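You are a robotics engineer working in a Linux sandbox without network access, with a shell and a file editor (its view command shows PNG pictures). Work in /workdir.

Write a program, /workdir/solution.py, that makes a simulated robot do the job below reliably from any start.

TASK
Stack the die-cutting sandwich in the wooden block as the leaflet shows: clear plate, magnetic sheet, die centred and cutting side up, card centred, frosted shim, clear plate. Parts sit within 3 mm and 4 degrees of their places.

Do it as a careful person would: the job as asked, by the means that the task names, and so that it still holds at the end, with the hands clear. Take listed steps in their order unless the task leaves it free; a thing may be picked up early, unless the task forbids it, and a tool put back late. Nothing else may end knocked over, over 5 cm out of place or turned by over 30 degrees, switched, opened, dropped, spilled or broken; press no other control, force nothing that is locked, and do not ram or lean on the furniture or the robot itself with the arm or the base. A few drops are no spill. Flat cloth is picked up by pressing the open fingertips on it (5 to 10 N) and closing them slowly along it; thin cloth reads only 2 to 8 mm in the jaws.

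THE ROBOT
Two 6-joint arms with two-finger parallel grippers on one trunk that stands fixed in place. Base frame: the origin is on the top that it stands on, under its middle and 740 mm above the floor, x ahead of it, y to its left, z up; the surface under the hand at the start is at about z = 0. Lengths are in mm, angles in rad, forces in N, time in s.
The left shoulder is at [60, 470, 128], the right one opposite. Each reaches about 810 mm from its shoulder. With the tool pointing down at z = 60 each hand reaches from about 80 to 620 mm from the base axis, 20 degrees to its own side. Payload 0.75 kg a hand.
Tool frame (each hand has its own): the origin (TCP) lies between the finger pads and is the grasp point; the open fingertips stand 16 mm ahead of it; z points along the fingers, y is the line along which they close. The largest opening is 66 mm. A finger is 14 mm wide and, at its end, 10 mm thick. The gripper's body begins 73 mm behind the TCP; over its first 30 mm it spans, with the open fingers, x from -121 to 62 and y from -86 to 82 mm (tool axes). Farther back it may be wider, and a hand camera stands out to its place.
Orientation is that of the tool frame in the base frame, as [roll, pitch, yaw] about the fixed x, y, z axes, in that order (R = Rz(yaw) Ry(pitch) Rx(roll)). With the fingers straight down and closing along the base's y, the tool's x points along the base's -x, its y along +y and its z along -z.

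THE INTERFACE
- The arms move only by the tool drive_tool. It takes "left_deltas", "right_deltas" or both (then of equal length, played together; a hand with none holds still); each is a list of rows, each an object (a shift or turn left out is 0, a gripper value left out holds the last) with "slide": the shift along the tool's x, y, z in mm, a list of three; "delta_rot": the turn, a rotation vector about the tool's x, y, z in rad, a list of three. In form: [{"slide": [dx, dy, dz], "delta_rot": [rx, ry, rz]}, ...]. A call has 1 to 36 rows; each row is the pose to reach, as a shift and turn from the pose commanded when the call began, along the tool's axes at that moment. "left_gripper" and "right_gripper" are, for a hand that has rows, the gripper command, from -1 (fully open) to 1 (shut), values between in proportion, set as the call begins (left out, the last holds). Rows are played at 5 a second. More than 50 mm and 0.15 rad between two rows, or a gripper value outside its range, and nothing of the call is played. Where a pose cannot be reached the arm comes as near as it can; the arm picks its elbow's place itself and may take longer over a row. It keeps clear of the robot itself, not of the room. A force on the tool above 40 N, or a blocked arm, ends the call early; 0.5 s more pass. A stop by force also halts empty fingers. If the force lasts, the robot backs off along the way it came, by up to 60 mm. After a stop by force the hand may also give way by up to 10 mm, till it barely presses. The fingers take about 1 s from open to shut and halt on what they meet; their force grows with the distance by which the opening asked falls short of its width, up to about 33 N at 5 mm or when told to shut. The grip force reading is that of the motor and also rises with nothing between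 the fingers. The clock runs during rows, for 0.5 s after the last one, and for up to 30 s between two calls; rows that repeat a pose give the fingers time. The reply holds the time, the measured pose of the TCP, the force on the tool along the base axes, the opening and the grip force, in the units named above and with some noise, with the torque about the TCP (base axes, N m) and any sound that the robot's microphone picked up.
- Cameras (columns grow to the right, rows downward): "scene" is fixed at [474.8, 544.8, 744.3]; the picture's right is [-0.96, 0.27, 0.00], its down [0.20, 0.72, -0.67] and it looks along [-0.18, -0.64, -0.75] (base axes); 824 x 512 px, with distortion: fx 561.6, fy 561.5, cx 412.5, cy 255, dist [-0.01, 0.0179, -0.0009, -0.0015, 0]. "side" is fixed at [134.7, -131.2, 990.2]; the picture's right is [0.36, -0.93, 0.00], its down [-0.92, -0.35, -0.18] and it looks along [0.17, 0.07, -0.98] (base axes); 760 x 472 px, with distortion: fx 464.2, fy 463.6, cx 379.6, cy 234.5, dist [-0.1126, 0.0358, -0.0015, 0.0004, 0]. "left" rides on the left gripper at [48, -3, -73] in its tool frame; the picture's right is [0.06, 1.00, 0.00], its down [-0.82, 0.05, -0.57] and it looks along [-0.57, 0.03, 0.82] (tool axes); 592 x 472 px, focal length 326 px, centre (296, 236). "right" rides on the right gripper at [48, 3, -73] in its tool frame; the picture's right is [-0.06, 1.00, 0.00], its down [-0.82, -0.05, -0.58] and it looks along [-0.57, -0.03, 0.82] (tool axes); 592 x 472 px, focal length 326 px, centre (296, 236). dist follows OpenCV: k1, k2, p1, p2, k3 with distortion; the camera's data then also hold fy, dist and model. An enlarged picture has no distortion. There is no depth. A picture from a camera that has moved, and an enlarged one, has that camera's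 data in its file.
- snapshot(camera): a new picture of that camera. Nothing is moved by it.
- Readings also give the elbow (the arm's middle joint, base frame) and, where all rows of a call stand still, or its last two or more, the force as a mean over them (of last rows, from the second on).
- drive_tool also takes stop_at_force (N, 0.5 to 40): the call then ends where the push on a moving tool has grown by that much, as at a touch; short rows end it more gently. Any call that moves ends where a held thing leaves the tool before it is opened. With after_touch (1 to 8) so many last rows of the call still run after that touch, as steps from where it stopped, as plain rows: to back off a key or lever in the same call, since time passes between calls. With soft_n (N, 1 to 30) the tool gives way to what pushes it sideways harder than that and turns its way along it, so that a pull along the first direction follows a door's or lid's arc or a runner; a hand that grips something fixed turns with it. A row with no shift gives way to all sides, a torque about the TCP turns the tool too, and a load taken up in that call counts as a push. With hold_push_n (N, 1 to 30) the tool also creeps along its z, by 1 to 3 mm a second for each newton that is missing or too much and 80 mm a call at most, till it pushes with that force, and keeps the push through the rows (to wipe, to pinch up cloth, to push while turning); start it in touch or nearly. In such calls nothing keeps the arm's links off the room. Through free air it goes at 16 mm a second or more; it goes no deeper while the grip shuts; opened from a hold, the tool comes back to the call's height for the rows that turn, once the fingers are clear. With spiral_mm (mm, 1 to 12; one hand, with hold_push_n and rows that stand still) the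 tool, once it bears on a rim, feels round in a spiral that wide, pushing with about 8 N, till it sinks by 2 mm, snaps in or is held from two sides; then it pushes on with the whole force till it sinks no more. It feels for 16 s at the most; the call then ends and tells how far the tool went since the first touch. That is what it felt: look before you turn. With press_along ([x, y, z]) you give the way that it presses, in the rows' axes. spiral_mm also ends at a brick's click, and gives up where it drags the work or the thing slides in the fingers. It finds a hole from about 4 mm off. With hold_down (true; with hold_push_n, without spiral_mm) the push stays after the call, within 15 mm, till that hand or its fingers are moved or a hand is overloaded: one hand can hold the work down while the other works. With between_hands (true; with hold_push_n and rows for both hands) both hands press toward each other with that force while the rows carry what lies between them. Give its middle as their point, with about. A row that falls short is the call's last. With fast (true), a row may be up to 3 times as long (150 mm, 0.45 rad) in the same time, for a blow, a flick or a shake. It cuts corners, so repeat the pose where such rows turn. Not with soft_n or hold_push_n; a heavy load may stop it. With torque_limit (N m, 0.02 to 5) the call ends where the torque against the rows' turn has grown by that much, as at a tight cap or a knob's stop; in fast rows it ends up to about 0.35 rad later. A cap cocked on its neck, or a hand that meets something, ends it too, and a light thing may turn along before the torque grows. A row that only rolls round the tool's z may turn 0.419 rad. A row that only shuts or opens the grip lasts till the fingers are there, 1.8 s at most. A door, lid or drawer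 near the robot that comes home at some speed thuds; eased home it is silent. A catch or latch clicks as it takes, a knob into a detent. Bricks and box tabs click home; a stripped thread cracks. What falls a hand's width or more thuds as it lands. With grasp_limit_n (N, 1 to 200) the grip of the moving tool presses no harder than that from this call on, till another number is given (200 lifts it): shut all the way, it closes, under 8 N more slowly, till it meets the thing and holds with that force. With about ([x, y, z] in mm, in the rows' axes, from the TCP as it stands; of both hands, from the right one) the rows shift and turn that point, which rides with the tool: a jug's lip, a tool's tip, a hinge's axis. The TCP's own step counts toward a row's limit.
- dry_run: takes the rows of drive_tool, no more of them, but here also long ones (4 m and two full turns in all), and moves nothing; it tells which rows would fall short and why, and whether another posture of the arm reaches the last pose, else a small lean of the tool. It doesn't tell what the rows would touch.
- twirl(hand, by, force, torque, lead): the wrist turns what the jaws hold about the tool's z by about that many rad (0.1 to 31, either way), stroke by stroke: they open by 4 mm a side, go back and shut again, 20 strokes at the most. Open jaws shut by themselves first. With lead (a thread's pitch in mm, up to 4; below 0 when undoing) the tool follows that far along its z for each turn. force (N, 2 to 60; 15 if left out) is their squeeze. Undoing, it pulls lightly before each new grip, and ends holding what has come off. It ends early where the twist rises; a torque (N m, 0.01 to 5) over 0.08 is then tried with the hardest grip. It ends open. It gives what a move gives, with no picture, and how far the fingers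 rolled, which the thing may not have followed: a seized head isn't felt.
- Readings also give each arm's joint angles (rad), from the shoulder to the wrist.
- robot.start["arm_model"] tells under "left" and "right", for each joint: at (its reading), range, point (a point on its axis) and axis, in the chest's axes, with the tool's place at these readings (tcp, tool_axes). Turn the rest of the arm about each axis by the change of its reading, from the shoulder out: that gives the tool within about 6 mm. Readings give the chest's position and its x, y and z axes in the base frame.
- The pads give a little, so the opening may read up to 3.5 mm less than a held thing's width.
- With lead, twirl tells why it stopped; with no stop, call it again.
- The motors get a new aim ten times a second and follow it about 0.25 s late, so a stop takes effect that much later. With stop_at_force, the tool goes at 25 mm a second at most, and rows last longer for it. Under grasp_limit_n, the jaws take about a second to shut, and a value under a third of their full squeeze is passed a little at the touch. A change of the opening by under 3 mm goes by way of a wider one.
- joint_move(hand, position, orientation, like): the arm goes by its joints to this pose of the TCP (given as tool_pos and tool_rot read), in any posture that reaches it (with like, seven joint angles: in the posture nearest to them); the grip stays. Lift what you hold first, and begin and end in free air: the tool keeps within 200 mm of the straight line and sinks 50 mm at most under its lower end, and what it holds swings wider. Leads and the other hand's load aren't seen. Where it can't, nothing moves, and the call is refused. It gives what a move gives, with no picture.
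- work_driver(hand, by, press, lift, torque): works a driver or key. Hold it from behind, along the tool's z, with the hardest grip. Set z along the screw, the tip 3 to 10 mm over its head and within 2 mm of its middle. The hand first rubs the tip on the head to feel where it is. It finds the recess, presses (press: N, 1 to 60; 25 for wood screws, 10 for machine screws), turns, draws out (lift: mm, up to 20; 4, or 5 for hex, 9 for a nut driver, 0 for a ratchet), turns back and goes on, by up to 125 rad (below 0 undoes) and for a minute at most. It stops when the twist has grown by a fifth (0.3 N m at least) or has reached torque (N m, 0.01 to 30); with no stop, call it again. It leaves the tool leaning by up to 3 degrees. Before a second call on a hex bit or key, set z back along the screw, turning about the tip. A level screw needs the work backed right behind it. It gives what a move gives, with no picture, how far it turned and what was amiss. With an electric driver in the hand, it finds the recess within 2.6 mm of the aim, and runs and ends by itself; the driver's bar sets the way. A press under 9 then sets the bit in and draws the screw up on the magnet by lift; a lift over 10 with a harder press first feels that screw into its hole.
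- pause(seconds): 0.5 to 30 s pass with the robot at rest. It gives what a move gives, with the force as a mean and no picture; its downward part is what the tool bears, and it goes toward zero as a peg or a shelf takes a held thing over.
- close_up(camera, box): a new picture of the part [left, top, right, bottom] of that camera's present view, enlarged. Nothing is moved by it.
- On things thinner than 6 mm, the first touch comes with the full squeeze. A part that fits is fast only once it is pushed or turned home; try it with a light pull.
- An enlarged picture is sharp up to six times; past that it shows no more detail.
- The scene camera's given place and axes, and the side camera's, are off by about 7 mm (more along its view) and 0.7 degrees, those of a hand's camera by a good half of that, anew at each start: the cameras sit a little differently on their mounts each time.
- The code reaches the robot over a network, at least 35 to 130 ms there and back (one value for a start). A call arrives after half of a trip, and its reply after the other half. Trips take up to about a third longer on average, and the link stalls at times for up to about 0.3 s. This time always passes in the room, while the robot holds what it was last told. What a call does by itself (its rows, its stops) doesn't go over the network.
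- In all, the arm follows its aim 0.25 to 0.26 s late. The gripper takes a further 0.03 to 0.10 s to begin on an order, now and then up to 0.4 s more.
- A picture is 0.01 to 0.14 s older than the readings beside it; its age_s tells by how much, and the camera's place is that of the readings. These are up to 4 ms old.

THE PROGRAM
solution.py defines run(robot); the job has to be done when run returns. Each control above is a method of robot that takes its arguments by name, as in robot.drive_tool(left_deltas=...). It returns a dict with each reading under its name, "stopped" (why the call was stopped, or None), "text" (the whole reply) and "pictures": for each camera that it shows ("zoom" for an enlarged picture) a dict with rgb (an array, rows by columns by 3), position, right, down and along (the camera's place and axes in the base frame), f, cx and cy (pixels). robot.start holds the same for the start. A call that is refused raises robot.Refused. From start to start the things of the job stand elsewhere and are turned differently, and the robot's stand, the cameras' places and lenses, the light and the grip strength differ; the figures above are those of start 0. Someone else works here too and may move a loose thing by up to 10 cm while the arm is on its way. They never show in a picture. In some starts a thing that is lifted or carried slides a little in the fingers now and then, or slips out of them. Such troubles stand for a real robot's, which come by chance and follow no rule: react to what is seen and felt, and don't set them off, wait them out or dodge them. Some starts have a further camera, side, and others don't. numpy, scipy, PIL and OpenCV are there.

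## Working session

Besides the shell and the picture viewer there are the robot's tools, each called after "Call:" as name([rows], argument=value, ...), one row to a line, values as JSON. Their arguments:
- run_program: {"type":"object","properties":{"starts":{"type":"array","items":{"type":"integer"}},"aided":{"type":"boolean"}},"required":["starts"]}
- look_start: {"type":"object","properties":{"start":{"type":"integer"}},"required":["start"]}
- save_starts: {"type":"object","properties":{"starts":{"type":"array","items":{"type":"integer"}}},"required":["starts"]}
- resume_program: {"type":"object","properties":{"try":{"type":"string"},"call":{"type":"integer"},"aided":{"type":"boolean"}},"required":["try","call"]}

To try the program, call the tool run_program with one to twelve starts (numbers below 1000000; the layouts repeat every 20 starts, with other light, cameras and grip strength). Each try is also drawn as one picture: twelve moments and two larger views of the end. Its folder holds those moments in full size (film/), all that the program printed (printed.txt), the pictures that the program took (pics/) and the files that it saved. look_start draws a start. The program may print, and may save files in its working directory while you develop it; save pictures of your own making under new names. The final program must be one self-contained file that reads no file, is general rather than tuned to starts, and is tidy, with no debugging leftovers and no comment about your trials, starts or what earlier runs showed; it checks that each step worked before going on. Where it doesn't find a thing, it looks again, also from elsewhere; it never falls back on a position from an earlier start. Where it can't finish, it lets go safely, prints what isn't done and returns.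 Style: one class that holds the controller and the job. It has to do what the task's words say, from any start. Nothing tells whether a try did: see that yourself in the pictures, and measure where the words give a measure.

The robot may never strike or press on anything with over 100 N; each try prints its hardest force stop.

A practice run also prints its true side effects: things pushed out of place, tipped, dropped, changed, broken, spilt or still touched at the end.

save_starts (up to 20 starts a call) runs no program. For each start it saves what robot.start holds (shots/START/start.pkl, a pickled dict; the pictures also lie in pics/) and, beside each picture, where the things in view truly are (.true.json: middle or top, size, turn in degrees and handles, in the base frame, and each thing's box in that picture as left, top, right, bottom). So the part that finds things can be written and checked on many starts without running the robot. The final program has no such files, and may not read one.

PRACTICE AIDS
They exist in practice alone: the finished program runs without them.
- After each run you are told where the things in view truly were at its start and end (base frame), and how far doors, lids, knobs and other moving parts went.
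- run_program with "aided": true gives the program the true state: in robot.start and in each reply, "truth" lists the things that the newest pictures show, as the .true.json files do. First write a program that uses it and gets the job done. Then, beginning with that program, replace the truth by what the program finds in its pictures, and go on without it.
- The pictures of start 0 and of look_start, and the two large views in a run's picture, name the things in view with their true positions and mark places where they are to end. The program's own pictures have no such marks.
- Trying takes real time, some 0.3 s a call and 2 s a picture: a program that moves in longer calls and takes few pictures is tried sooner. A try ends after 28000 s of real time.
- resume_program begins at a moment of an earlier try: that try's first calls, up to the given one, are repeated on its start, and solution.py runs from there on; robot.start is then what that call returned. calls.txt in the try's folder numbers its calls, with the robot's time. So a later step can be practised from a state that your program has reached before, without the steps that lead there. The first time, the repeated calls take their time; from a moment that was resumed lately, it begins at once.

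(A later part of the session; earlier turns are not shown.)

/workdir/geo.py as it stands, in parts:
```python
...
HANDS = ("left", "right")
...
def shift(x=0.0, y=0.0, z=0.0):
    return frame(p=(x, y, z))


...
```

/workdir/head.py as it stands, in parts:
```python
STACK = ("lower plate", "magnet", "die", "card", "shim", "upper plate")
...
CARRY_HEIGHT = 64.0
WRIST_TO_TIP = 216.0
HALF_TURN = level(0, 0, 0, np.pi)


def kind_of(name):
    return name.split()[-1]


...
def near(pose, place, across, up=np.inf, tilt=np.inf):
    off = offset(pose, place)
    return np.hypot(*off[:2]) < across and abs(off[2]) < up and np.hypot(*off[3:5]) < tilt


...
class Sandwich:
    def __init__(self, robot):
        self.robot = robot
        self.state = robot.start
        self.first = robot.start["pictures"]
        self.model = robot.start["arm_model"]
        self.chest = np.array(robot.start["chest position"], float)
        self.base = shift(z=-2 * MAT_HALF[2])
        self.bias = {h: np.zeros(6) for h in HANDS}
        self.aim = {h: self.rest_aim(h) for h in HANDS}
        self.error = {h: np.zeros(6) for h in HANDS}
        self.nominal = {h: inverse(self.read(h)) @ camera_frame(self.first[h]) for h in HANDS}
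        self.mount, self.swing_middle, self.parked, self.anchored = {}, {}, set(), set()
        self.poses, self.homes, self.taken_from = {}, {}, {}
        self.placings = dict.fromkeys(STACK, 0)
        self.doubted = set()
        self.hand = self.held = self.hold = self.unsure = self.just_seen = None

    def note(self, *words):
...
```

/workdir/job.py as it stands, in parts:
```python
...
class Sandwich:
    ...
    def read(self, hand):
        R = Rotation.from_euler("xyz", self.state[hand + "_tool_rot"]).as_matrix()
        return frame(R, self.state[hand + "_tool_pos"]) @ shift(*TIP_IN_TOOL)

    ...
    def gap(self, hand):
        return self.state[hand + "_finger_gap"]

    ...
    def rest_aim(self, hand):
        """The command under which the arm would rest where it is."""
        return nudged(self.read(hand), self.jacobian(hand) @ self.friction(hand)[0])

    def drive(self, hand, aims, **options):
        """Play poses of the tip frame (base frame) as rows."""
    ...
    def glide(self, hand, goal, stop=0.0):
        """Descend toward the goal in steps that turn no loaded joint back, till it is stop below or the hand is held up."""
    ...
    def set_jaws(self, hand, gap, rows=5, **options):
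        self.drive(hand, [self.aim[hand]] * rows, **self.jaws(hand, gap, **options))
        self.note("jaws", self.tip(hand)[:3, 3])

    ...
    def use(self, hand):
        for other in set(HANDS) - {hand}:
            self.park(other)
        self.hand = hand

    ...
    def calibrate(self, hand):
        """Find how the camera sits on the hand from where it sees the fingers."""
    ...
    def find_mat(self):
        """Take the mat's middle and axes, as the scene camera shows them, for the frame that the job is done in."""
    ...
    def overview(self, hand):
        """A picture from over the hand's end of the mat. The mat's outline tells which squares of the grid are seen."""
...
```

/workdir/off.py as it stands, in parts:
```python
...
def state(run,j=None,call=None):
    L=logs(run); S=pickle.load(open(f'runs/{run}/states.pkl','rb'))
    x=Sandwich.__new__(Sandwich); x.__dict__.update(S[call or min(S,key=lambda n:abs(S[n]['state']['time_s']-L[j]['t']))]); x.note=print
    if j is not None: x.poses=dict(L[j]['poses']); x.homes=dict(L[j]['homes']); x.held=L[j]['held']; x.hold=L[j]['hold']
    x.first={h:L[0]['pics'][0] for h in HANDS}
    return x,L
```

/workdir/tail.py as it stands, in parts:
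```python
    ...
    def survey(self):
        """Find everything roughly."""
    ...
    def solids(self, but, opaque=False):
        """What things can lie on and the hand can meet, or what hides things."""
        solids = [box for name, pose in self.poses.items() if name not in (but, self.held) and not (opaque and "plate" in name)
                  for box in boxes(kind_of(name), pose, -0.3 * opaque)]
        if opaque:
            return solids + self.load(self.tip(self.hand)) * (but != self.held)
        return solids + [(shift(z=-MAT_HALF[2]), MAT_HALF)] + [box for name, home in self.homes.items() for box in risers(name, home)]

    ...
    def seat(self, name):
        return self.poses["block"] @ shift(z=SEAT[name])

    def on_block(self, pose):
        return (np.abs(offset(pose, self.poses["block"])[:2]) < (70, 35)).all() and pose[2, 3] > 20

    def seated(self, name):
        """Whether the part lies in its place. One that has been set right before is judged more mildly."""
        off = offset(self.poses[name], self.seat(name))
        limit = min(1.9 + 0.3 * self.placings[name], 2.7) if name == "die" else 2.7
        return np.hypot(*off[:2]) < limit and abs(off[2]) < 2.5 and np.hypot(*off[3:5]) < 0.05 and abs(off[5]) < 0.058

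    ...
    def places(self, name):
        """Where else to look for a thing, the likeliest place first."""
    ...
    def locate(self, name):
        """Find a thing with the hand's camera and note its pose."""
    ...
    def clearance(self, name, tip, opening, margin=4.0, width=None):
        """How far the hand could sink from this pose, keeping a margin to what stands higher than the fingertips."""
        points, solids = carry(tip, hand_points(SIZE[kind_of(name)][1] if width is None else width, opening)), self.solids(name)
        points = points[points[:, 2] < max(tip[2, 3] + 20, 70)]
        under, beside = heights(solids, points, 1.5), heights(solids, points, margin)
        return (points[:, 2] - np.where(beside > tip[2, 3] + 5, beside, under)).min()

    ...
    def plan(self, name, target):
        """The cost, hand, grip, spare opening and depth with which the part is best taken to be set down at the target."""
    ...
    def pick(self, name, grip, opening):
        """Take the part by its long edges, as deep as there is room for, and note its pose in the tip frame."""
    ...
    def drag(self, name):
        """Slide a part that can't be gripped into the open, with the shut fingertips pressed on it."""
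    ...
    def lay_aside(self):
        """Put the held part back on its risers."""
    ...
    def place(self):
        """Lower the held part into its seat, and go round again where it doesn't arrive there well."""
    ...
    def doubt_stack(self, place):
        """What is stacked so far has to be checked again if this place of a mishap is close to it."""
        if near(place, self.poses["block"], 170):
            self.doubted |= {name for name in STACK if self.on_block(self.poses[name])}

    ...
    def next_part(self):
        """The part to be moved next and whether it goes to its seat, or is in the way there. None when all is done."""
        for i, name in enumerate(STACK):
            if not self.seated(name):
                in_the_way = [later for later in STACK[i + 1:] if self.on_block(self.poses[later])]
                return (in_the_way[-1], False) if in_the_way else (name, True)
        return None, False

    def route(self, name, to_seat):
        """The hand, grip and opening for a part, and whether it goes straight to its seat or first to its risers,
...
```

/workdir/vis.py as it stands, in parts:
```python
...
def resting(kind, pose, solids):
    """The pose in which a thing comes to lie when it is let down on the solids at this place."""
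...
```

```bash
cd /workdir; cat tail.py; cat harness.py exp.sh build.sh resume.sh sm.sh tr.sh drop.py
```

```text
    def sightings(self, pics, kind, z):
        """The places in some overviews where a thing of this kind may lie, the likeliest first."""
        found = []
        for _, pose in sorted((option for pic in pics for option in search(pic, kind, np.zeros(2), 340, z)), key=lambda option: -option[0]):
            if (np.abs(pose[:2, 3]) < MAT_HALF[:2] + 50).all() and not any(near(pose, other, 50) for other in found):
                found.append(pose)
        return found

    def survey(self):
        """Find everything roughly."""
        self.find_mat()
        pics = [self.overview(hand) for hand in HANDS]
        for kind in SIZE:
            found = self.sightings(pics, kind, 0 if kind == "block" else RISER)
            if kind == "plate":
                self.poses["lower plate"], self.poses["upper plate"] = sorted(found[:2], key=lambda pose: pose[1, 3])
            else:
                self.poses[kind] = found[0] @ level(0, 0, 0, np.pi / 2 * (kind == "die"))
        self.homes = {name: self.poses[name] for name in STACK}
        self.note("survey", *[(name[:5], pose[:2, 3].round().astype(int).tolist(), round(np.degrees(yaw_of(pose)))) for name, pose in self.poses.items()])

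    # Where things are

    def solids(self, but, opaque=False):
        """What things can lie on and the hand can meet, or what hides things."""
        solids = [box for name, pose in self.poses.items() if name not in (but, self.held) and not (opaque and "plate" in name)
                  for box in boxes(kind_of(name), pose, -0.3 * opaque)]
        if opaque:
            return solids + self.load(self.tip(self.hand)) * (but != self.held)
        return solids + [(shift(z=-MAT_HALF[2]), MAT_HALF)] + [box for name, home in self.homes.items() for box in risers(name, home)]

    def load(self, tip):
        return boxes(self.held, tip @ self.hold, 1.0) if self.held in SIZE else []

    def seat(self, name):
        return self.poses["block"] @ shift(z=SEAT[name])

    def on_block(self, pose):
        return (np.abs(offset(pose, self.poses["block"])[:2]) < (70, 35)).all() and pose[2, 3] > 20

    def seated(self, name):
        """Whether the part lies in its place. One that has been set right before is judged more mildly."""
        off = offset(self.poses[name], self.seat(name))
        limit = min(1.9 + 0.3 * self.placings[name], 2.7) if name == "die" else 2.7
        return np.hypot(*off[:2]) < limit and abs(off[2]) < 2.5 and np.hypot(*off[3:5]) < 0.05 and abs(off[5]) < 0.058

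    def block_is_at(self, pose):
        """Note the block's pose; what lies on it goes along."""
        old = self.poses["block"]
        pose = pose if pose[:3, 0] @ old[:3, 0] > 0 else pose @ HALF_TURN
        self.poses.update({name: pose @ inverse(old) @ self.poses[name] for name in STACK if self.on_block(self.poses[name])}, block=pose)

    def viewpoint(self, name, pose, earlier):
        """A place for the hand, away from those of earlier pictures, from which its camera has the most of a thing in sight."""
        hand, kind = self.hand, kind_of(name)
        points, screens = carry(pose, outline(kind, (0, 0, 1000))[0]), boxes("block", self.poses["block"], -1) * (name != "block")
        if name != "block" and near(pose, self.seat(name), 15):
            pose, kind, screens = self.poses["block"], "block", []
        radial, lengthwise = np.arctan2(*self.outward(hand, pose)[1::-1]), yaw_of(self.facing(hand, pose))
        height = 100 if kind == "block" else 75 if near(pose, self.homes[name], 15) else 105
        options = []
        for yaw, aside in itertools.product((lengthwise, radial, radial - 0.8, radial + 0.8), (0, -45, 45, -85, 85)):
            tip = self.in_reach(hand, level(*pose[:2, 3], 0, yaw) @ frame(DOWN, (35 - SIZE[kind][0] / 2, aside, height)))
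            view = {**self.first[hand], "pose": tip @ self.mount[hand], "mount": self.mount[hand],
                    "gap": self.gap(hand) if self.held else FULL_GAP}
            seen = in_sight(view, points, screens + self.load(tip)).mean()
            again = sum(ramp(np.linalg.norm(twist(view["pose"], camera)[:2]), 90, 30) for camera in earlier)
            options.append((abs(aside) / 600 + 0.1 * abs(wrap(yaw - (radial if kind == "die" else lengthwise))) + again - seen, tip))
        return min(options, key=lambda option: option[0])[1]

    def view(self, name, place, earlier=()):
        """Pictures of a place from close by. Those of the block are also used to check where it is."""
        if not self.held:
            self.use(min(HANDS, key=lambda hand: max(self.stretch(hand, place @ frame(DOWN)), 620) + (hand != self.hand)))
        closing = name == STACK[-1] and self.on_block(place)
        for _ in range(3):
            self.travel(self.hand, self.viewpoint(name, place, earlier), **({} if self.held else self.jaws(self.hand, FULL_GAP)))
            pics = self.look(self.hand, carry(self.facing(self.hand, self.seat(name)), (75, 0, 2)) if closing else None)
            if pics[0]["sure"]:
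                break
            earlier = [*earlier, pics[0]["pose"]]
        if name != "block" and near(place, self.poses["block"], 110):
            pose, share = self.fitted(pics[:1], "block", self.poses["block"], (4, 4, 0, 0, 0, 0.03))
            if share < 0.55 and self.on_block(place):
                pose, share = self.recognise(pics[:1], "block", self.poses["block"])
            if share > 0.55:
                self.block_is_at(pose)
        return pics

    def mistaken(self, name, pose):
        """Whether a pose found for a part is that of another with the same outline. In the stack, colour tells all but the plates."""
        stacked, size = self.on_block(pose), SIZE[kind_of(name)][:2]
        twins = [other for other in STACK if other != name and SIZE[kind_of(other)][:2] == size and ("plate" in name or not stacked)]
        return any(near(pose, self.poses[other], *((5, 5, 0.1) if stacked else (15, 10, 0.2))) for other in twins)

    def fitted(self, pics, name, guess, reach):
        pose, share = fit(pics, kind_of(name), guess, reach, self.solids(name, opaque=True))
        return pose, 0.0 if self.mistaken(name, pose) else share

    def lying_near(self, pics, name, guess):
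        """The pose of a thing that rests on what is under it near the guess, and how well its edges are met."""
        kind, solids = kind_of(name), self.solids(name)
        pose, share = self.fitted(pics, name, resting(kind, guess, solids), (12, 12, 0, 0, 0, 0.12))
        rest = resting(kind, pose, solids)
        if not near(rest, pose, np.inf, 0.5, 0.01):
            pose, share = self.fitted(pics, name, rest, (8, 8, 0, 0, 0, 0.05))
        if kind == "block" and share < 0.8:
            free, met = self.fitted(pics, name, pose, (3, 3, 3, 0.03, 0.03, 0.02))
            if met > share + 0.15:
                return free, met - 0.1
        return pose, share

    def recognise(self, pics, name, place, radius=120):
        """The best pose for a thing in these pictures within radius of a place, however it lies, and how well it is met."""
        kind, solids = kind_of(name), self.solids(name)
        if kind == "block":
            guesses = search(pics[-1], kind, place[:3, 3], radius + 30, 0, self.load(self.tip(self.hand)))
            return max((self.lying_near(pics, name, guess) for _, guess in guesses), key=lambda option: option[1])
        options = [(place, 0.0)]
        screens = self.solids(name, opaque=True)
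        for _, guess in hunt_die(pics[0], place[:3, 3], radius, screens) if kind == "die" else \
                hunt(pics, kind, place[:3, 3], radius, solids, screens, lambda pose: not self.mistaken(name, pose)):
            free, met = self.fitted(pics, name, guess, (3, 3, 3, 0.1, 0.04, 0.04))
            options.append((free, met - 0.1))
            rests = (level(*free[:2, 3], 0, yaw_of(free)), resting(kind, free, solids))
            options += [self.fitted(pics, name, rest, (3, 3, 0, 0, 0, 0.03)) for rest in rests if near(rest, free, 1, 4, 0.3 if kind == "die" else 0.1)]
        self.note("options", *[(np.r_[p[:3, 3], np.degrees(np.arccos(min(1, p[2, 2])))].round().astype(int).tolist(), round(float(s), 2)) for p, s in options[1:]])
        return max(options, key=lambda option: option[1])

    def places(self, name):
        """Where else to look for a thing, the likeliest place first."""
        last = self.poses[name]
        origin = self.taken_from.get(name, last)
        yield nudged(last, np.r_[twist(last, origin)[:2] / 2, 0, 0, 0, 0])
        yield origin
        if not self.held:
            yield from self.sightings([self.overview(hand) for hand in HANDS], kind_of(name), 0)[:3]
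        yield self.poses["block"]
        for y, x in itertools.product((-200, -70, 70, 200), (-70, 70)):
            yield level(x, y, 0, np.pi / 2)

    def seek(self, name, pic):
        """The pose of a thing that isn't lying as expected: the first that holds good from two sides, or else the best."""
        best, taken = (None, 0.42), [pic["pose"]]
        for place in itertools.chain([self.poses[name]], self.places(name)):
            pics = self.view(name, place, taken)[:1] if pic is None else [pic]
            (pose, share), pic = self.recognise(pics, name, place), None
            for _ in range(2):
                self.note("seek", name, len(pics), pose[:3, 3], np.degrees(offset(pose, level(0, 0, 0, 0))[3:]), share)
                if share > 0.25 and (len(pics) == 1 or share < 0.7):
                    pics = self.view(name, pose, [each["pose"] for each in pics])[:1] + pics
                    pose, share = self.recognise(pics[:2], name, pose, 40)
            taken += [each["pose"] for each in pics]
            best = max(best, (pose, share), key=lambda option: option[1])
            if share > 0.55:
                break
        if best[0] is None:
            raise LookupError(f"the {name} isn't to be found")
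        return best[0]

    def locate(self, name):
        """Find a thing with the hand's camera and note its pose."""
        seating = name != "block" and near(self.poses[name], self.seat(name), 15)
        pics = self.view(name, self.seat(name) if seating else self.poses[name])
        place = self.seat(name) if seating else self.poses[name]
        if seating and name == STACK[-1]:
            pose, share = place, float(rim_shows(pics[-1], place))
        else:
            pose, share = self.lying_near(pics[:1], name, place)
        self.note("recognise", name, pose[:3, 3], np.degrees(offset(pose, level(0, 0, 0, 0))[3:]), share)
        as_expected = name == "block" or near(pose, place if seating else self.homes[name], 15, 1.5, 0.04)
        if share < (0.6 if name in ("block", "die") else 0.7) or not as_expected:
            pose = self.seek(name, pics[0])
        if name == "block":
            return self.block_is_at(pose)
        if name == "die":
            turned = yaw_of(pose) - yaw_of(self.poses[name])
            pose = pose @ level(0, 0, 0, wrap(turned, np.pi / 3) - turned)
        self.poses[name] = pose
        self.doubted.discard(name)
        if name not in self.taken_from and near(pose, self.homes[name], 15, 1):
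            self.homes[name] = pose
        if name in STACK[-2:] and self.seated(name):
            card, share = fit(pics[:1], "card", self.poses["card"], (12, 6, 0, 0, 0, 0.12), veiled=True)
            self.note("veiled card", offset(card, self.seat("card"))[[0, 1, 5]] * (1, 1, 57.3), share)
            if share > 0.6:
                self.poses["card"] = card
        if self.on_block(pose):
            self.note("OFFSET", name, offset(pose, self.seat(name)) * (1, 1, 1, 57.3, 57.3, 57.3), self.seated(name))

    # Taking and setting down

    def clearance(self, name, tip, opening, margin=4.0, width=None):
        """How far the hand could sink from this pose, keeping a margin to what stands higher than the fingertips."""
        points, solids = carry(tip, hand_points(SIZE[kind_of(name)][1] if width is None else width, opening)), self.solids(name)
        points = points[points[:, 2] < max(tip[2, 3] + 20, 70)]
        under, beside = heights(solids, points, 1.5), heights(solids, points, margin)
        return (points[:, 2] - np.where(beside > tip[2, 3] + 5, beside, under)).min()

    def hover(self, name, tip, gap):
        """Come to rest over a pose of the tip, higher than whatever stands near it."""
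        hand, height = self.hand, max(12, 7 - self.clearance(name, tip, 12, margin=14, width=max(gap - 12, 0)))
        self.travel(hand, self.in_reach(hand, shift(z=max(height + 14, 58 - tip[2, 3])) @ tip), **self.jaws(hand, gap))
        self.look(hand)
        self.align(hand, shift(z=height) @ tip, within=1.5)

    def plan(self, name, target):
        """The cost, hand, grip, spare opening and depth with which the part is best taken to be set down at the target."""
        kind, options = kind_of(name), []
        spins = np.radians(np.arange(15, 180, 30) if kind == "die" else (0,))
        alongs = np.arange(-0.8, 0.81, 0.1) * SIZE[kind][0] / 2 if kind != "die" else (0,)
        for hand, along, lean, spin in itertools.product(HANDS, alongs, np.radians(np.arange(-20, 41, 5)), spins):
            grip = grip_on(along, lean, spin)
            pose = self.facing(hand, self.poses[name], grip)
            roll = np.arctan2((pose @ grip)[2, 1], -(pose @ grip)[2, 2])
            grip = grip @ frame(turn([roll, 0, 0])) @ shift(z=SIZE[kind][1] / 2 * abs(np.sin(roll)))
            tips = [pose @ grip, self.facing(hand, target, grip) @ grip]
            stretches = np.array([self.stretch(hand, shift(z=20) @ tip) for tip in tips])
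            cost = (np.maximum(stretches - (545, 520), 0) ** 2).sum() / 400 + 3 * np.maximum(stretches - 585, 0).sum()
            cost += sum(17 * np.arccos(min(1, -tip[2, 2])) ** 2 + 0.26 * (1 + self.outward(hand, tip) @ tip[:3, 0]) ** 2 for tip in tips)
            cost += (along / 15) ** 2 + 0.7 * (hand != self.hand) + 4 * (kind == "die" and abs(np.cos(spin)) > 0.3)
            options += [(cost + 8 * (opening < 12), hand, grip, opening, tips) for opening in (12, 7) if abs(roll) < 0.38]
        best = (np.inf, None, None, None, 0.0)
        for cost, hand, grip, opening, (taking, setting) in sorted(options, key=lambda option: option[0]):
            if cost >= best[0]:
                break
            room = self.clearance(name, taking, opening, opening / 3)
            if room > -0.6 and self.clearance(name, shift(z=2.5 + grip[2, 3].clip(None, 0) * -2) @ setting, 7) > 0:
                depth = np.clip(room - 1, 0, GRIP_DEPTH[name])
                askew = min((grip[0, 3] / 10) ** 2 + (grip[0, 2] / 0.04) ** 2 + (grip[1, 2] / 0.04) ** 2, 20) * (room < 1.3)
                best = min(best, (cost + askew + 1.5 * max(5 - depth, 0), hand, grip, opening, depth), key=lambda option: option[0])
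        if best[1]:
            self.note("plan", name, best[0], best[1], best[2][:3, 3], np.degrees(np.arcsin(best[2][:2, 2])), np.degrees(yaw_of(best[2])), best[3], best[4])
< truncated lines 234-361 >
        pics = self.look(self.hand, carry(block, (75, 0, 40)) if SIZE[kind_of(self.held)][0] > 100 else None)
        self.see_held(pics)
        pose, share = fit(pics, guide, self.poses[guide], (reach, reach, 0, 0, 0, reach / 150), self.solids(guide, opaque=True), either_side=True)
        self.note("guide", guide, twist(self.poses[guide], pose), share)
        if share > 0.55:
            self.block_is_at(pose @ inverse(self.poses[guide]) @ block)
        return share

    def let_go(self, pose):
        """Ease the squeeze, which would otherwise flick the part aside, open and rise."""
        self.set_jaws(self.hand, 0, grasp_limit_n=1)
        self.set_jaws(self.hand, SIZE[kind_of(self.held)][1] + 7)
        self.poses[self.held], self.held = pose, None
        self.rise(self.hand, 20, grasp_limit_n=SQUEEZE)

    def lay_aside(self):
        """Put the held part back on its risers."""
        hand, name = self.hand, self.held
        target = self.facing(hand, resting(kind_of(name), self.homes[name], self.solids(name)), inverse(self.hold))
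        self.carry_over(target)
        self.align(hand, shift(z=14) @ self.over(target), within=2)
        self.glide(hand, self.over(target))
        self.settle(hand)
        self.let_go(target)

    def find_block_again(self):
        """Look for the block from higher up, past the held part."""
        pics = self.view("block", self.poses["block"])
        pose, share = self.recognise(pics, "block", self.poses["block"])
        self.note("block again", twist(self.poses["block"], pose), share)
        if share > 0.55:
            self.block_is_at(pose)
        return share > 0.55

    def place(self):
        """Lower the held part into its seat, and go round again where it doesn't arrive there well."""
        hand, name, located = self.hand, self.held, False
        for attempt in range(5):
            self.poses["block"] = self.facing(hand, self.poses["block"], inverse(self.hold))
            if self.stretch(hand, self.over(self.seat(name), 53)) > 592:
                return self.lay_aside()
            self.carry_over(self.seat(name))
            self.align(hand, self.over(self.seat(name), 53))
            if self.sight_in(3) < (0.45 if located else 0.65):
                self.rise(hand, 20)
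                if located or not self.find_block_again():
                    self.unsure = "block"
                    break
                located = True
                continue
            self.glide(hand, self.over(self.seat(name)), stop=5.0)
            self.sight_in(1.5)
            self.glide(hand, self.over(self.seat(name)))
            self.settle(hand)
            off = twist(self.tip(hand), self.over(self.seat(name)))
            self.note("gate", name, off[:3], np.degrees(off[3:]))
            if np.hypot(*off[:2]) < 1.3 + 0.3 * attempt and off[2] > -2 - 0.5 * attempt:
                self.placings[name] += 1
                return self.let_go(self.seat(name))
        self.lay_aside()

    def doubt_stack(self, place):
        """What is stacked so far has to be checked again if this place of a mishap is close to it."""
        if near(place, self.poses["block"], 170):
            self.doubted |= {name for name in STACK if self.on_block(self.poses[name])}

    def recover(self):
        """Get the hand clear after a step has failed, and note what it may have lost or moved."""
        hand = self.hand
        self.doubt_stack(self.tip(hand))
        if self.held and not self.holding():
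            self.poses[self.held] = resting(kind_of(self.held), self.tip(hand) @ self.hold, self.solids(self.held))
            if self.gap(hand) > 5 and self.state[hand + "_gripper_force"] > 1.5:
                self.set_jaws(hand, self.gap(hand) + 7, rows=2)
            self.held = None
        self.just_seen = None
        if self.tip(hand)[2, 3] < 80:
            self.drive(hand, [shift(z=up) @ self.rest_aim(hand) for up in (8, 20, 35, 45)])

    # The job

    def next_part(self):
        """The part to be moved next and whether it goes to its seat, or is in the way there. None when all is done."""
        for i, name in enumerate(STACK):
            if not self.seated(name):
                in_the_way = [later for later in STACK[i + 1:] if self.on_block(self.poses[later])]
                return (in_the_way[-1], False) if in_the_way else (name, True)
        return None, False

    def route(self, name, to_seat):
        """The hand, grip and opening for a part, and whether it goes straight to its seat or first to its risers,
        where it can be gripped well."""
        pose = self.poses[name]
        if to_seat:
            cost, hand, grip, opening, depth = self.plan(name, self.seat(name))
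            firm = cost < 30 and depth > 4 and near(pose, level(*pose[:3, 3], 0), 1, tilt=0.06) and not self.on_block(pose)
            if hand and (firm or near(pose, self.homes[name], 8, 1, 0.03) or near(pose, self.seat(name), 15, 3, 0.1)):
                return hand, grip, opening, True
        return *self.plan(name, self.homes[name])[1:4], False

    def step(self):
        """Do the next thing that is needed. False when nothing is."""
        name, to_seat = self.next_part()
        if self.held:
            self.lay_aside()
        elif self.unsure:
            self.locate(self.unsure)
            self.just_seen, self.unsure = self.unsure, None
        elif name is None:
            return False
        else:
            hand, grip, opening, to_seat = self.route(name, to_seat)
            beneath = STACK[STACK.index(name) - 1]
            seen, self.just_seen = self.just_seen, None
            if to_seat and beneath in self.doubted and not self.on_block(self.poses[name]):
                self.unsure = beneath
            elif name != seen:
                self.use(hand or self.hand)
                self.unsure = name
            elif hand is None:
                self.drag(name)
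            else:
                self.use(hand)
                self.pick(name, grip, opening)
                self.place() if to_seat else self.lay_aside()
        return True

    def run(self):
        for hand in HANDS:
            self.calibrate(hand)
        self.survey()
        self.use(self.plan(STACK[0], self.seat(STACK[0]))[1] or HANDS[1])
        self.unsure = "block"
        self.finish()

    def finish(self):
        for _ in range(150):
            try:
                if not self.step():
                    break
            except LookupError as trouble:
                print("TROUBLE", trouble)
                break
            except (RuntimeError, self.robot.Refused) as trouble:
                print("TROUBLE", trouble)
                self.troubles = getattr(self, "troubles", 0) + 1
                if self.troubles > 14:
                    break
                self.recover()
        self.park(self.hand)
        print("not done:", [name for name in STACK if not self.seated(name)])


def run(robot):
    Sandwich(robot).run()


import pickle, traceback
np.set_printoptions(precision=2, suppress=True, linewidth=220)
LOG, STATES, TRUTH, RESUME, DROPS, LIMIT = [], {}, [], None, {}, 1300


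class Spy:
    def __init__(self, robot):
        self.robot, self.start, self.Refused, self.seen, self.n = robot, robot.start, robot.Refused, {}, 0

    def __getattr__(self, name):
        def call(**k):
            if TRUTH and (TRUTH[-1][2] or 0) > LIMIT:
                raise KeyboardInterrupt
            r = getattr(self.robot, name)(**k)
            self.n += 1
            if r.get('stopped') or 'sound' in r['text'].lower() or 'thud' in r['text'].lower():
                print('   !!', self.n, name, r.get('stopped'), [l for l in r['text'].split('\n') if 'sound' in l.lower() or 'thud' in l.lower()])
            things = r.get('truth') or []
            TRUTH.append((self.n, name, r.get('time_s'), things, r.get('left_finger_gap'), r.get('right_finger_gap')))
            for t in things:
                if 'board' in t['name']:
                    self.board = t
            self.things = things or getattr(self, 'things', [])
            blk = [t for t in things if 'block' in t['name']]
            if blk:
                self.block = blk[0]
            if things and hasattr(self, 'block'):
                a = np.radians(self.block['yaw'])
                for t in things:
                    d = np.array(t['centre']) - self.block['centre']
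                    u, v = d[0] * np.cos(a) + d[1] * np.sin(a), -d[0] * np.sin(a) + d[1] * np.cos(a)
                    key = t['name'].split()[-1] + ('2' if 'plate' in t['name'] and t['foot_top_z'][0] > 39 else '')
                    now = (*t['centre'], t['yaw'], t['tilt'])
                    if (key == 'block' or abs(u) < 30 and abs(v) < 30 and t['foot_top_z'][0] < 47) and self.seen.get(key) != now:
                        self.seen[key] = now
                        print('      >>', self.n, name, key, now if key == 'block' else '(%.1f %.1f) z %s yaw %.0f tilt %s' % (u, v, t['foot_top_z'], wrap(t['yaw'] - self.block['yaw'], 180), t['tilt']))
            return r
        return call


class Traced(Sandwich):
    def note(self, *a):
        a = [round(float(x), 2) if isinstance(x, (float, np.floating)) else x for x in a]
        print('%.0f' % self.state['time_s'], *a)

    def keep(self):
        import copy
        STATES[self.robot.n] = copy.deepcopy({k: v for k, v in self.__dict__.items() if k not in ('robot', 'state', 'scene', 'first')})
        STATES[self.robot.n]['state'] = {k: v for k, v in self.state.items() if k not in ('pictures', 'text', 'truth')}

    def drive(self, *a, **k):
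        try:
            return super().drive(*a, **k)
        finally:
            self.keep()

    def travel(self, hand, goal, stride=40.0, **k):
        if self.held and stride == 25 and DROPS.get(self.held):
            share = DROPS[self.held].pop(0)
            here = self.tip(hand)
            length = np.linalg.norm(twist(here, goal)[:2])
            share = 1 - share * min(1, (80 if self.held in ('die', 'card') else 160) / length)
            super().travel(hand, nudged(here, twist(here, goal) * share), stride)
            self.set_jaws(hand, SIZE[kind_of(self.held)][1] + 8, rows=2)
            print('TROUBLE injected drop', self.held, share)
            raise RuntimeError('dropped')
        return super().travel(hand, goal, stride, **k)

    def true(self, name):
        b = getattr(self.robot, 'board', None)
        if not b:
            return []
        W = inverse(level(*b['centre'][:2], 9, wrap(np.radians(b['yaw']), np.pi / 2)))
        key = {'magnet': 'sheet', 'card': 'panel'}.get(name, kind_of(name))
        found = [(carry(W, t['centre']), t) for t in self.robot.things if t['name'].endswith(key)]
        return [(c.round().astype(int).tolist(), round(wrap(t['yaw'] + np.degrees(yaw_of(W)), 180)), t['tilt']) for c, t in sorted(found, key=lambda f: np.linalg.norm(f[0] - self.poses[name][:3, 3]))]

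    def locate(self, name):
        n = len(LOG)
        try:
            super().locate(name)
        finally:
            if len(LOG) > n + 1:
                p = self.poses[name]
                self.note('FOUND', name, '#%d-%d' % (n, len(LOG) - 1), carry(p, (0, 0, SIZE[kind_of(name)][2] / 2)).round().astype(int).tolist(), round(wrap(np.degrees(yaw_of(p)), 180)), round(np.degrees(np.arccos(min(1, p[2, 2])))), 'TRUE', *self.true(name)[:1])

    def look(self, hand, *a, **k):
        pics = super().look(hand, *a, **k)
        LOG.append(dict(pics=[{k: v for k, v in p.items() if k not in ('tones', 'soft')} for p in pics], homes=dict(self.homes), held=self.held, hold=self.hold, things=getattr(self.robot, 'things', None), board=getattr(self.robot, 'board', None), hand=hand, tip=self.tip(hand), poses=dict(self.poses), base=self.base,
                        who=' '.join(f.name for f in traceback.extract_stack()[-3:-1]), t=self.state['time_s']))
        self.note('look #%d' % (len(LOG) - 1), 'c%d' % self.robot.n, LOG[-1]['who'], pics[0]['sure'], self.error[hand][:3], np.degrees(self.error[hand][3:]), 'tip', self.tip(hand)[:3, 3], 'gap', self.gap(hand))
        return pics


def run(robot):
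    import io, sys, contextlib
    out = io.StringIO()
    with contextlib.redirect_stdout(out):
        try:
            if RESUME:
                x = Traced.__new__(Traced); x.__dict__.update(pickle.loads(RESUME)); x.robot = Spy(robot)
                if 'left_tool_pos' in robot.start: x.state = robot.start
                x.first = {c: robot.snapshot(camera=c)['pictures'][c] for c in ('left', 'right', 'scene')}
                experiment(x)
            elif 'experiment' in globals():
                x = Traced(Spy(robot))
                for hand in HANDS:
                    x.calibrate(hand)
                x.survey()
                experiment(x)
            else:
                Traced(Spy(robot)).run()
        except BaseException:
            traceback.print_exc(file=out)
    open('trace.txt', 'w').write(out.getvalue())
    for i in range(0, len(LOG), 20):
        pickle.dump(LOG[i:i + 20], open('log%03d.pkl' % (i // 20), 'wb'))
    pickle.dump(STATES, open('states.pkl', 'wb'))
    pickle.dump((robot.start.get('truth'), TRUTH), open('truth.pkl', 'wb'))
    print('\n'.join(l for l in out.getvalue().split('\n') if l and not l[0].isdigit() and '>>' not in l)[-150:])
#!/bin/bash
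cd /workdir; cat head.py arms.py tail.py > job.py; cat geo.py vis.py job.py harness.py $1 > solution.py; python -c "import ast;ast.parse(open('solution.py').read())"
#!/bin/bash
cd /workdir; cat head.py arms.py tail.py > job.py; cat geo.py vis.py job.py ${1-harness.py} > solution.py; python -c "import ast;ast.parse(open('solution.py').read())"; wc -l solution.py
#!/bin/bash
# usage: resume.sh run call expfile
cd /workdir; cat head.py arms.py tail.py > job.py; cat geo.py vis.py job.py harness.py $3 > solution.py
python - <<P >> solution.py
import pickle
S=pickle.load(open('runs/$1/states.pkl','rb')); print('\nRESUME =',pickle.dumps(S[$2]))
P
#!/bin/bash
for r in "$@"; do echo "== $r $(tail -1 runs/$r/calls.txt | cut -d' ' -f1-3)"; grep -h "TROUBLE\|OFFSET.*False\|FOUND\|DRAG\|not done\|Error" runs/$r/trace.txt | grep -v "TROUBLE dropped" | sed 's/  */ /g; s/\[ /[/g; s/; the commanded pose is now the measured one//; s/TROUBLE the \(left\|right\) arm was stopped: stopped in row/STOP/; s/TROUBLE injected drop/drop/' | cut -c1-110 | uniq | head -${N-40}; done
#!/bin/bash
# usage: tr.sh run [from [to]]
cat runs/$1/trace.txt | grep -v "glide\|survey\|^  File\|^    [a-z~^]" | sed 's/ run / /; s/True //; s/  */ /g; s/\[ /[/g; s/; the commanded pose is now the measured one//' | cut -c1-150 | awk -v a=${2-0} -v b=${3-9999} '{ if ($1+0>0) t=$1+0; if (t>=a && t<=b) print }'


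_plain = run
def run(robot):
    import random
    r = random.Random(int(robot.start['left_tool_pos'][0] * 10))
    for name in STACK:
        DROPS[name] = [round(r.uniform(0.0, 1.0), 2)]
    _plain(robot)
```

```bash
cd /workdir; sed -n 232,365p tail.py
```

```text
        if best[1]:
            self.note("plan", name, best[0], best[1], best[2][:3, 3], np.degrees(np.arcsin(best[2][:2, 2])), np.degrees(yaw_of(best[2])), best[3], best[4])
        return best

    def pick(self, name, grip, opening):
        """Take the part by its long edges, as deep as there is room for, and note its pose in the tip frame."""
        hand, kind = self.hand, kind_of(name)
        pose = self.facing(hand, self.poses[name], grip)
        self.hover(name, pose @ grip, SIZE[kind][1] + opening)
        pose, share = fit(self.look(hand), kind, pose, (4, 4, 0, 0, 0, 0.02), self.solids(name, opaque=True))
        self.note("hover", name, pose[:3, 3], share)
        if share < 0.25:
            raise RuntimeError(f"the {name} is no longer where it was")
        room = max(self.clearance(name, pose @ grip, opening, 1.5), 0)
        overhang = self.on_block(pose) and kind != "die"  # a press there would tip the stack
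        sink = min(room - 1, GRIP_DEPTH[name]) if room > 1.3 else room + (not overhang)
        self.unsure, self.taken_from[name], self.poses[name] = name, pose, pose
        self.glide(hand, shift(z=-sink) @ pose @ grip)
        self.settle(hand)
        self.held, self.hold = name, inverse(self.tip(hand)) @ pose
        self.set_jaws(hand, 0, rows=8, grasp_limit_n=SQUEEZE)
        self.hold = inverse(self.tip(hand)) @ pose
        self.hold[1, 3] = 0
        self.note("shut", name, self.gap(hand), twist(grip, inverse(self.hold))[:3], room)
        if not self.holding():
            raise RuntimeError(f"the fingers missed the {name}")

    def way_out(self, name):
        """The shortest slide that leaves the part lying flat on the mat with room for the fingers, or else the longest."""
        kind, pose, solids = kind_of(name), self.poses[name], self.solids(name)
        length, width, _ = SIZE[kind]
        beside = np.array([np.mgrid[-14:15:4, -1:1:21j, 0:1].reshape(3, -1).T * (1, width / 2 + 24, 1) + (along * length, 0, 0)
                           for along in ((0,) if kind == "die" else (-0.2, 0, 0.2))])
        options = []
        for angle in yaw_of(self.poses["block"]) + np.radians(np.arange(0, 360, 15)):
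            step, last = np.array([np.cos(angle), np.sin(angle), 0]), max(resting(kind, pose, solids)[2, 3], pose[2, 3])
            for slide in range(12, 120, 6):
                there = resting(kind, shift(*step * slide) @ pose, solids)
                if there[2, 3] > last + 0.5 or (np.abs(there[:2, 3]) > MAT_HALF[:2] - 30).any():
                    break
                last = there[2, 3]
                free = last < 0.1 and not heights(solids, carry(there, beside)).any(1).all()
                room = min(np.hypot(*np.maximum(np.abs(carry(inverse(self.poses["block"]), point)[:2]) - (95, 42), 0)) for point in carry(there, beside[:, 0]))
                far = min(self.stretch(hand, there @ frame(DOWN)) for hand in HANDS)
                options.append(((slide if free else 300 + slide / 2 + 5 * last - 4 * min(room, 30)) + 3 * max(0, far - 530), step * slide))
        if not options:
            raise RuntimeError(f"the {name} is caught where it lies")
        return min(options, key=lambda option: option[0])[1]

    def pressing_pose(self, name, way):
        """The hand and the pose of its shut fingertips on the part, low on one that leans, from which it is free to slide."""
        pose, (length, width, height) = self.poses[name], SIZE[kind_of(name)]
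        spots = carry(pose, np.mgrid[-0.4:0.4:5j, -0.38:0.38:5j, 1:2].reshape(3, -1).T * (length, width, height))
        options = []
        for hand, spot, lean, spin in itertools.product(HANDS, spots, np.radians((0, 10, 20, 30)), (-0.8, 0, 0.8)):
            tip = level(*spot, np.arctan2(*self.outward(hand, pose)[1::-1])) @ grip_on(0, lean, spin)
            far = max(self.stretch(hand, shift(*part * way) @ tip) for part in (0, 1))
            aside = np.linalg.norm(np.cross(spot - pose[:3, 3], unit(way))) + 0.3 * np.linalg.norm(spot - pose[:3, 3])
            options.append((max(0, far - 550) + 30 * lean + 3 * (hand != self.hand) + abs(spin) + 2 * spot[2] + 0.3 * aside, hand, tip))
        for _, hand, tip in sorted(options, key=lambda option: option[0]):
            sliding = (shift(*part * (way + (0, 0, height - tip[2, 3]))) @ tip for part in (0, 0.5, 1))
            if all(self.clearance(name, there, 0, 6, width=0) > -1 for there in sliding):
                return hand, tip
        raise RuntimeError(f"the {name} is out of the fingers' reach")

    def drag(self, name):
        """Slide a part that can't be gripped into the open, with the shut fingertips pressed on it."""
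        way = self.way_out(name)
        hand, tip = self.pressing_pose(name, way)
        self.note("DRAG", name, hand, way, tip[:3, 3])
        self.use(hand)
        self.hover(name, tip, 0)
        self.unsure = name
        self.doubt_stack(self.poses[name])
        self.glide(hand, shift(z=0.5) @ tip)
        self.drive(hand, [self.aim[hand]] * 5, hold_push_n=4)
        step = self.base[:3, :3].T @ (1.15 * way + 7 * unit(way))
        shares = np.linspace(0, 1, min(int(np.linalg.norm(step) / 2.5), 35) + 1)
        self.drive(hand, [shift(*step * share) @ self.aim[hand] for share in shares], hold_push_n=4)
        self.poses[name] = resting(kind_of(name), shift(*way) @ self.poses[name], self.solids(name))
        self.drive(hand, [shift(z=up) @ self.aim[hand] for up in (10, 20, 35, 50, 60)])
        J, (middle, band) = self.jacobian(hand), self.friction(hand)
        risen = nudged(self.read(hand), J @ (middle + band * np.sign(np.linalg.solve(J, np.r_[0, 0, 1, 0, 0, 0]))))
        self.aim[hand] = self.aim[hand] @ shift(z=(inverse(self.aim[hand]) @ risen)[2, 3])  # pushing has moved the command

    def holding(self):
        width = SIZE[kind_of(self.held)][1] * abs(self.hold[1, 1] if self.held != "die" else 1)
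        return abs(self.gap(self.hand) + 0.8 - width) < 3 and self.state[self.hand + "_gripper_force"] > 1.5

    def see_held(self, pics):
        """Find how the part sits in the fingers now."""
        kind, tip = kind_of(self.held), self.tip(self.hand)
        if not self.holding():
            raise RuntimeError(f"the {self.held} slipped out")
        believed = tip @ self.hold
        if kind == "die":
            pose, share = fit(pics[:1], kind, believed, (7, 7, 7, 0, 0, 0.1))
        else:
            pose, share = fit(pics, kind, believed, (2, 0.5, 0.7, 0, 0.02, 0.01))
        if share < 0.7 and kind != "die":
            slid = fit(pics[:1], kind, believed, (10, 1, 8, 0.05, 0.15, 0.03))[0]
            slid, met = fit(pics, kind, slid, (1.5, 0.5, 0.7, 0, 0.02, 0.01))
            self.note("slid?", twist(np.eye(4), inverse(believed) @ slid) * (1, 1, 1, 57.3, 57.3, 57.3), met, share)
            if met > share + 0.1:
                pose, share = slid, met
        self.note("held", twist(np.eye(4), inverse(believed) @ pose) * (1, 1, 1, 57.3, 57.3, 57.3), share, self.gap(self.hand))
        if share > 0.45:
            self.hold = inverse(tip) @ pose

    def over(self, target, height=None):
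        """The pose of the tip that holds its part over the target: at the given height, or else where it is let go."""
        tip = target @ inverse(self.hold)
        if height is not None:
            return shift(z=height - target[2, 3]) @ tip
        barely_held = self.held == "die" and self.hold[2, 3] > -3
        return shift(z=(-0.5 if barely_held else RELEASE_GAP) + max(0, -self.clearance(self.held, tip, 7))) @ tip

    def carry_over(self, target):
        """Lift the part over the block's height and take it to above the target."""
        hand = self.hand
        points = carry(self.tip(hand) @ self.hold, outline(kind_of(self.held), (0, 0, -1000))[0])
        if points[:, 2].min() < CARRY_HEIGHT - 6:
            self.rise(hand, CARRY_HEIGHT - points[:, 2].min())
        self.travel(hand, self.in_reach(hand, self.over(target, CARRY_HEIGHT)), stride=25)
        self.see_held(self.look(hand))

    def sight_in(self, reach):
        """See how the part sits in the fingers and where the block is; tell how well that was met. With the die
        in hand little of the block shows, and the magnetic sheet in it is the guide."""
        block, guide = self.poses["block"], "magnet" if self.held == "die" else "block"
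        pics = self.look(self.hand, carry(block, (75, 0, 40)) if SIZE[kind_of(self.held)][0] > 100 else None)
        self.see_held(pics)
        pose, share = fit(pics, guide, self.poses[guide], (reach, reach, 0, 0, 0, reach / 150), self.solids(guide, opaque=True), either_side=True)
        self.note("guide", guide, twist(self.poses[guide], pose), share)
```

```bash
cd /workdir; cat geo.py vis.py | sed -n 286,356p; wc -l geo.py vis.py head.py arms.py tail.py
```

```text
    if kind == "die":
        radial = np.array([(np.cos(angle), np.sin(angle), 0) for angle in np.arange(24) * np.pi / 12])
        return length / 2 * radial + (0, 0, 1), np.cross(radial, (0, 0, 1))
    u, v = length / 2, width / 2
    lines = [((1, v, height), (u - 6, v, height), 3.0), ((u, v - 6, height), (u, 0.75, height), 1.5)]
    if kind == "block":
        lines = [(a, b, 4.0 if b[0] - a[0] > 50 else 2.0) for a, b in BLOCK_EDGES]
    points, runs = [], []
    for (a, b, pitch), m in itertools.product(lines, MIRRORS):
        way = np.subtract(b, a)
        points.append(np.linspace(a, b, int(np.linalg.norm(way) / pitch) + 1) * m)
        runs.append(np.tile(-unit(way) * m * m.prod(), (len(points[-1]), 1)))
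    points, runs = np.vstack(points), np.vstack(runs)
    if kind != "block":
        points[(np.cross(runs, (0, 0, 1)) * (eye - points)).sum(1) > 0, 2] = 0
    return points, runs


def in_sight(pic, points, solids=()):
    """Which points lie in the picture, hidden neither by the solids nor by the fingers."""
    seen = carry(inverse(pic["pose"]), points)
    uv = pixels(pic, seen)
    clear = (seen[:, 2] > 20) & (uv > 3).all(1) & (uv < np.subtract(pic["rgb"].shape[1::-1], 3)).all(1)
    for solid in solids:
        enter, leave = crossing(solid, pic["pose"][:3, 3], points - pic["pose"][:3, 3])
        clear &= enter >= np.minimum(leave, 1)
    for side in (-1, 1) if "mount" in pic else ():
        rim = carry(inverse(pic["mount"]), (FINGER_OUTLINE + (0, pic["gap"] / 2, 0)) * (1, side, 1))
        walls = side * unit(np.cross(rim[[0, 2, 3]], rim[[1, 3, 4]]))
        clear &= (unit(seen) @ walls.T).max(1) > 0.015
    return clear


def tones(pic):
    """Lightness, redness and blueness of each pixel, as logarithms relative to the mat's colour."""
    if "tones" not in pic:
        usual = mat_colour(pic.get("whole", pic["rgb"]))
        r, g, b = cv2.split(np.log((cv2.GaussianBlur(pic["rgb"].astype(np.float32), (0, 0), 0.8) + 3) / np.float32(usual + 3)))
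        pic["tones"] = cv2.merge([g, r - g, b - g])
    return pic["tones"]


def likeness(kind, tone):
    """How much, from 0 to 1, these tones look like a thing of this kind."""
    light, red, blue = np.moveaxis(tone, -1, 0)
    if kind == "block":
        return ramp(red - blue, 0.25, 0.8) * ramp(red, 0.2, 0.45)
    if kind == "card":
        return ramp(blue - 0.5 * red, 0.08, 0.2) * ramp(red, 0.45, 0.25) * ramp(light, -0.7, -0.3)
    if kind == "magnet":
        return ramp(red, 0.15, 0.4) * ramp(light, -0.2, -0.55) * ramp(blue, -0.05, 0.1)
    if kind == "plate":
        return ramp(red + blue, -0.1, 0.4)
    return ramp(red, 0.15, 0.35) * ramp(blue, -0.02, 0.1) * ramp(light, *((-0.3, 0.1) if kind == "shim" else (-0.8, -0.4)))


def band_passed(image):
    return cv2.GaussianBlur(image, (0, 0), 0.7) - cv2.GaussianBlur(image, (0, 0), 3.0)


@functools.cache
def die_pattern(yaw):
    """The die's scallops and snowflake, one arm of which lies along y before the turn, at a pixel to the millimetre."""
    places = (np.arange(-34, 35)[:, None] + 1j * np.arange(-34, 35)) * np.exp(-1j * yaw)
    arm, lobe = (np.abs(places) * np.exp(1j * np.abs(wrap(np.angle(places) - np.pi / 2, np.pi / count))) for count in (3, 9))
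    branch = (arm - 8.4) * np.exp(-0.84j)
    slot = np.minimum(np.abs(arm - np.clip(arm.real, 0, 14.4)), np.abs(branch - np.clip(branch.real, 0, 4.9))) - 1.14
    inside = np.maximum(3.25 - np.abs(lobe - 17.45), 17.8 - np.abs(places))
    pattern = band_passed(np.float32(ramp(np.minimum(slot, inside), -0.5, 0.5)))[10:-10, 10:-10] * DIE_DISC
    return pattern / np.linalg.norm(pattern)

  223 geo.py
  405 vis.py
   60 head.py
  234 arms.py
  516 tail.py
 1438 total
```

```bash
cd /workdir; for f in head arms tail geo vis; do cp $f.py ${f}_v6.py; done
python - <<'P'
import re
t=open('tail.py').read()
def rep(a,b,n=1):
    global t
    assert t.count(a)==n,(a,t.count(a))
    t=t.replace(a,b)
rep('''        self.find_mat()
        pics = [self.overview(hand) for hand in HANDS]
''','''        for hand in HANDS:
            self.calibrate(hand)
        self.find_mat()
        pics = [self.overview(hand) for hand in HANDS]
''')
rep('''            if kind == "plate":
                self.poses["lower plate"], self.poses["upper plate"] = sorted''','''            if len(found) < 1 + (kind == "plate"):
                raise LookupError(f"the {kind} isn't in sight")
            if kind == "plate":
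                self.poses["lower plate"], self.poses["upper plate"] = sorted''')
rep('''        self.homes = {name: self.poses[name] for name in STACK}
''','''        self.homes = {name: self.poses[name] for name in STACK}
        self.unsure = ["block"]
        self.use(self.plan(STACK[0], self.seat(STACK[0]))[1] or self.hand)
''')
rep('''        self.unsure, self.taken_from[name], self.poses[name] = name, pose, pose
''','''        self.unsure, self.taken_from[name], self.poses[name] = [name], pose, pose
        if self.on_block(pose):
            self.doubt_stack(pose)
''')
rep('''        self.unsure = name
        self.doubt_stack(self.poses[name])''','''        self.unsure = [name]
        self.doubt_stack(self.poses[name])''')
rep('''                    self.unsure = "block"
''','''                    self.unsure.append("block")
''')
rep('''            if share > 0.6:
                self.poses["card"] = card
''','''            if share > 0.6:
                self.poses["card"] = card
                self.doubted.discard("card")
''')
rep('''or near(pose, self.seat(name), 15, 3, 0.1)):''','''or
                         near(pose, self.seat(name), 15, 3, 0.1) and STACK[STACK.index(name) - 1] not in self.doubted):''')
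i=t.index('    def recover(self):'); j=t.index('    # The job')
t=t[:i]+'''    def set_down(self):
        """Lower whatever is in the jaws onto what is under them, and let go of it."""
        hand, tip = self.hand, self.tip(self.hand)
        if self.gripping():
            self.glide(hand, shift(z=-self.clearance(self.held, tip, 7, width=self.gap(hand))) @ tip, stop=2.0)
            self.set_jaws(hand, self.gap(hand) + 7, rows=2)
        self.poses[self.held], self.held = resting(kind_of(self.held), tip @ self.hold, self.solids(self.held)), None

    def recover(self):
        """Get the hand clear after a step has failed, and note what it may have lost or moved."""
        hand = self.hand
        self.doubt_stack(self.tip(hand))
        if self.held and not self.holding():
            self.set_down()
        if self.tip(hand)[2, 3] < 80:
            self.drive(hand, [shift(z=up) @ self.rest_aim(hand) for up in (8, 20, 35, 45)])
        self.just_seen, self.shaken = None, False

'''+t[j:]
rep('''    def holding(self):
''','''    def gripping(self):
        return self.gap(self.hand) > 5 and self.state[self.hand + "_gripper_force"] > 1.5

    def holding(self):
''')
rep('''< 3 and self.state[self.hand + "_gripper_force"] > 1.5''','''< 3 and self.gripping()''')
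i=t.index('    def step(self):'); j=t.index('def run(robot):')
t=t[:i]+'''    def advance(self):
        """Take the next part to where it has to go, once it and what shows of a doubted stack under it have been looked at."""
        name, to_seat = self.next_part()
        hand, grip, opening, straight = self.route(name, to_seat)
        below, seen, self.just_seen = STACK[:STACK.index(name)], self.just_seen, None
        showing = set(below[-1:] * (not self.on_block(self.poses[name])))
        showing |= {"magnet"} & set(below) if not self.on_block(self.poses["shim"]) else set()
        if to_seat and showing & self.doubted:
            self.unsure = sorted(showing & self.doubted, key=STACK.index)
        elif name != seen:
            self.use(hand or self.hand)
            self.unsure = [name]
        elif hand is None:
            self.drag(name)
        else:
            self.use(hand)
            self.pick(name, grip, opening)
            self.place() if straight else self.lay_aside()

    def step(self):
        """Do the next thing that is needed."""
        if not self.homes:
            self.survey()
        elif self.shaken:
            self.recover()
        elif self.held:
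            self.lay_aside()
        elif self.unsure:
            self.locate(self.unsure[-1])
            self.just_seen = self.unsure.pop()
        else:
            self.advance()

    def attempt(self, action, *arguments):
        """Do something; a failure is noted and uses up patience, most of all a thing that wasn't found."""
        self.patience -= 1
        try:
            action(*arguments)
        except (LookupError, RuntimeError, ValueError, self.robot.Refused) as trouble:
            print("TROUBLE", trouble)
            self.patience -= 60 if isinstance(trouble, LookupError) else 6
            self.shaken = True

    def undone(self):
        """The parts that aren't known to lie in their places."""
        return [name for name in STACK if not self.homes or name in self.unsure or not self.seated(name)]

    def run(self):
        while self.undone() and self.patience > 0:
            self.attempt(self.step)
        for action in (self.recover, self.lay_aside, self.set_down):
            if self.held:
                self.attempt(action)
        for hand in HANDS:
            self.attempt(self.park, hand)
        print("not done:", self.undone())


'''+t[j:]
open('tail.py','w').write(t)
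t=open('head.py').read()
rep('''        self.doubted = set()
        self.hand = self.held = self.hold = self.unsure = self.just_seen = None
''','''        self.doubted, self.unsure, self.shaken, self.patience = set(), [], False, PATIENCE
        self.hand = self.held = self.hold = self.just_seen = None
''')
rep('''WRIST_TO_TIP = 216.0
''','''WRIST_TO_TIP = 216.0
PATIENCE = 200
''')
open('head.py','w').write(t)
t=open('harness.py').read()
rep('''                for hand in HANDS:
                    x.calibrate(hand)
''','')
rep('''    def keep(self):''','''    def attempt(self, action, *a):
        def traced(*a):
            try:
                action(*a)
            except (ValueError, KeyError, IndexError):
                traceback.print_exc(file=__import__('sys').stdout)
                raise
        super().attempt(traced, *a)

    def keep(self):''')
rep('LIMIT = [], {}, [], None, {}, 1300','LIMIT = [], {}, [], None, {}, 1500')
open('harness.py','w').write(t)
P
./exp.sh /dev/null; grep -n "unsure" job.py
```

```text
56:        self.doubted, self.unsure, self.shaken, self.patience = set(), [], False, PATIENCE
319:        self.unsure = ["block"]
550:        self.unsure, self.taken_from[name], self.poses[name] = [name], pose, pose
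608:        self.unsure = [name]
715:                    self.unsure.append("block")
783:            self.unsure = sorted(showing & self.doubted, key=STACK.index)
786:            self.unsure = [name]
802:        elif self.unsure:
803:            self.locate(self.unsure[-1])
804:            self.just_seen = self.unsure.pop()
820:        return [name for name in STACK if not self.homes or name in self.unsure or not self.seated(name)]
```

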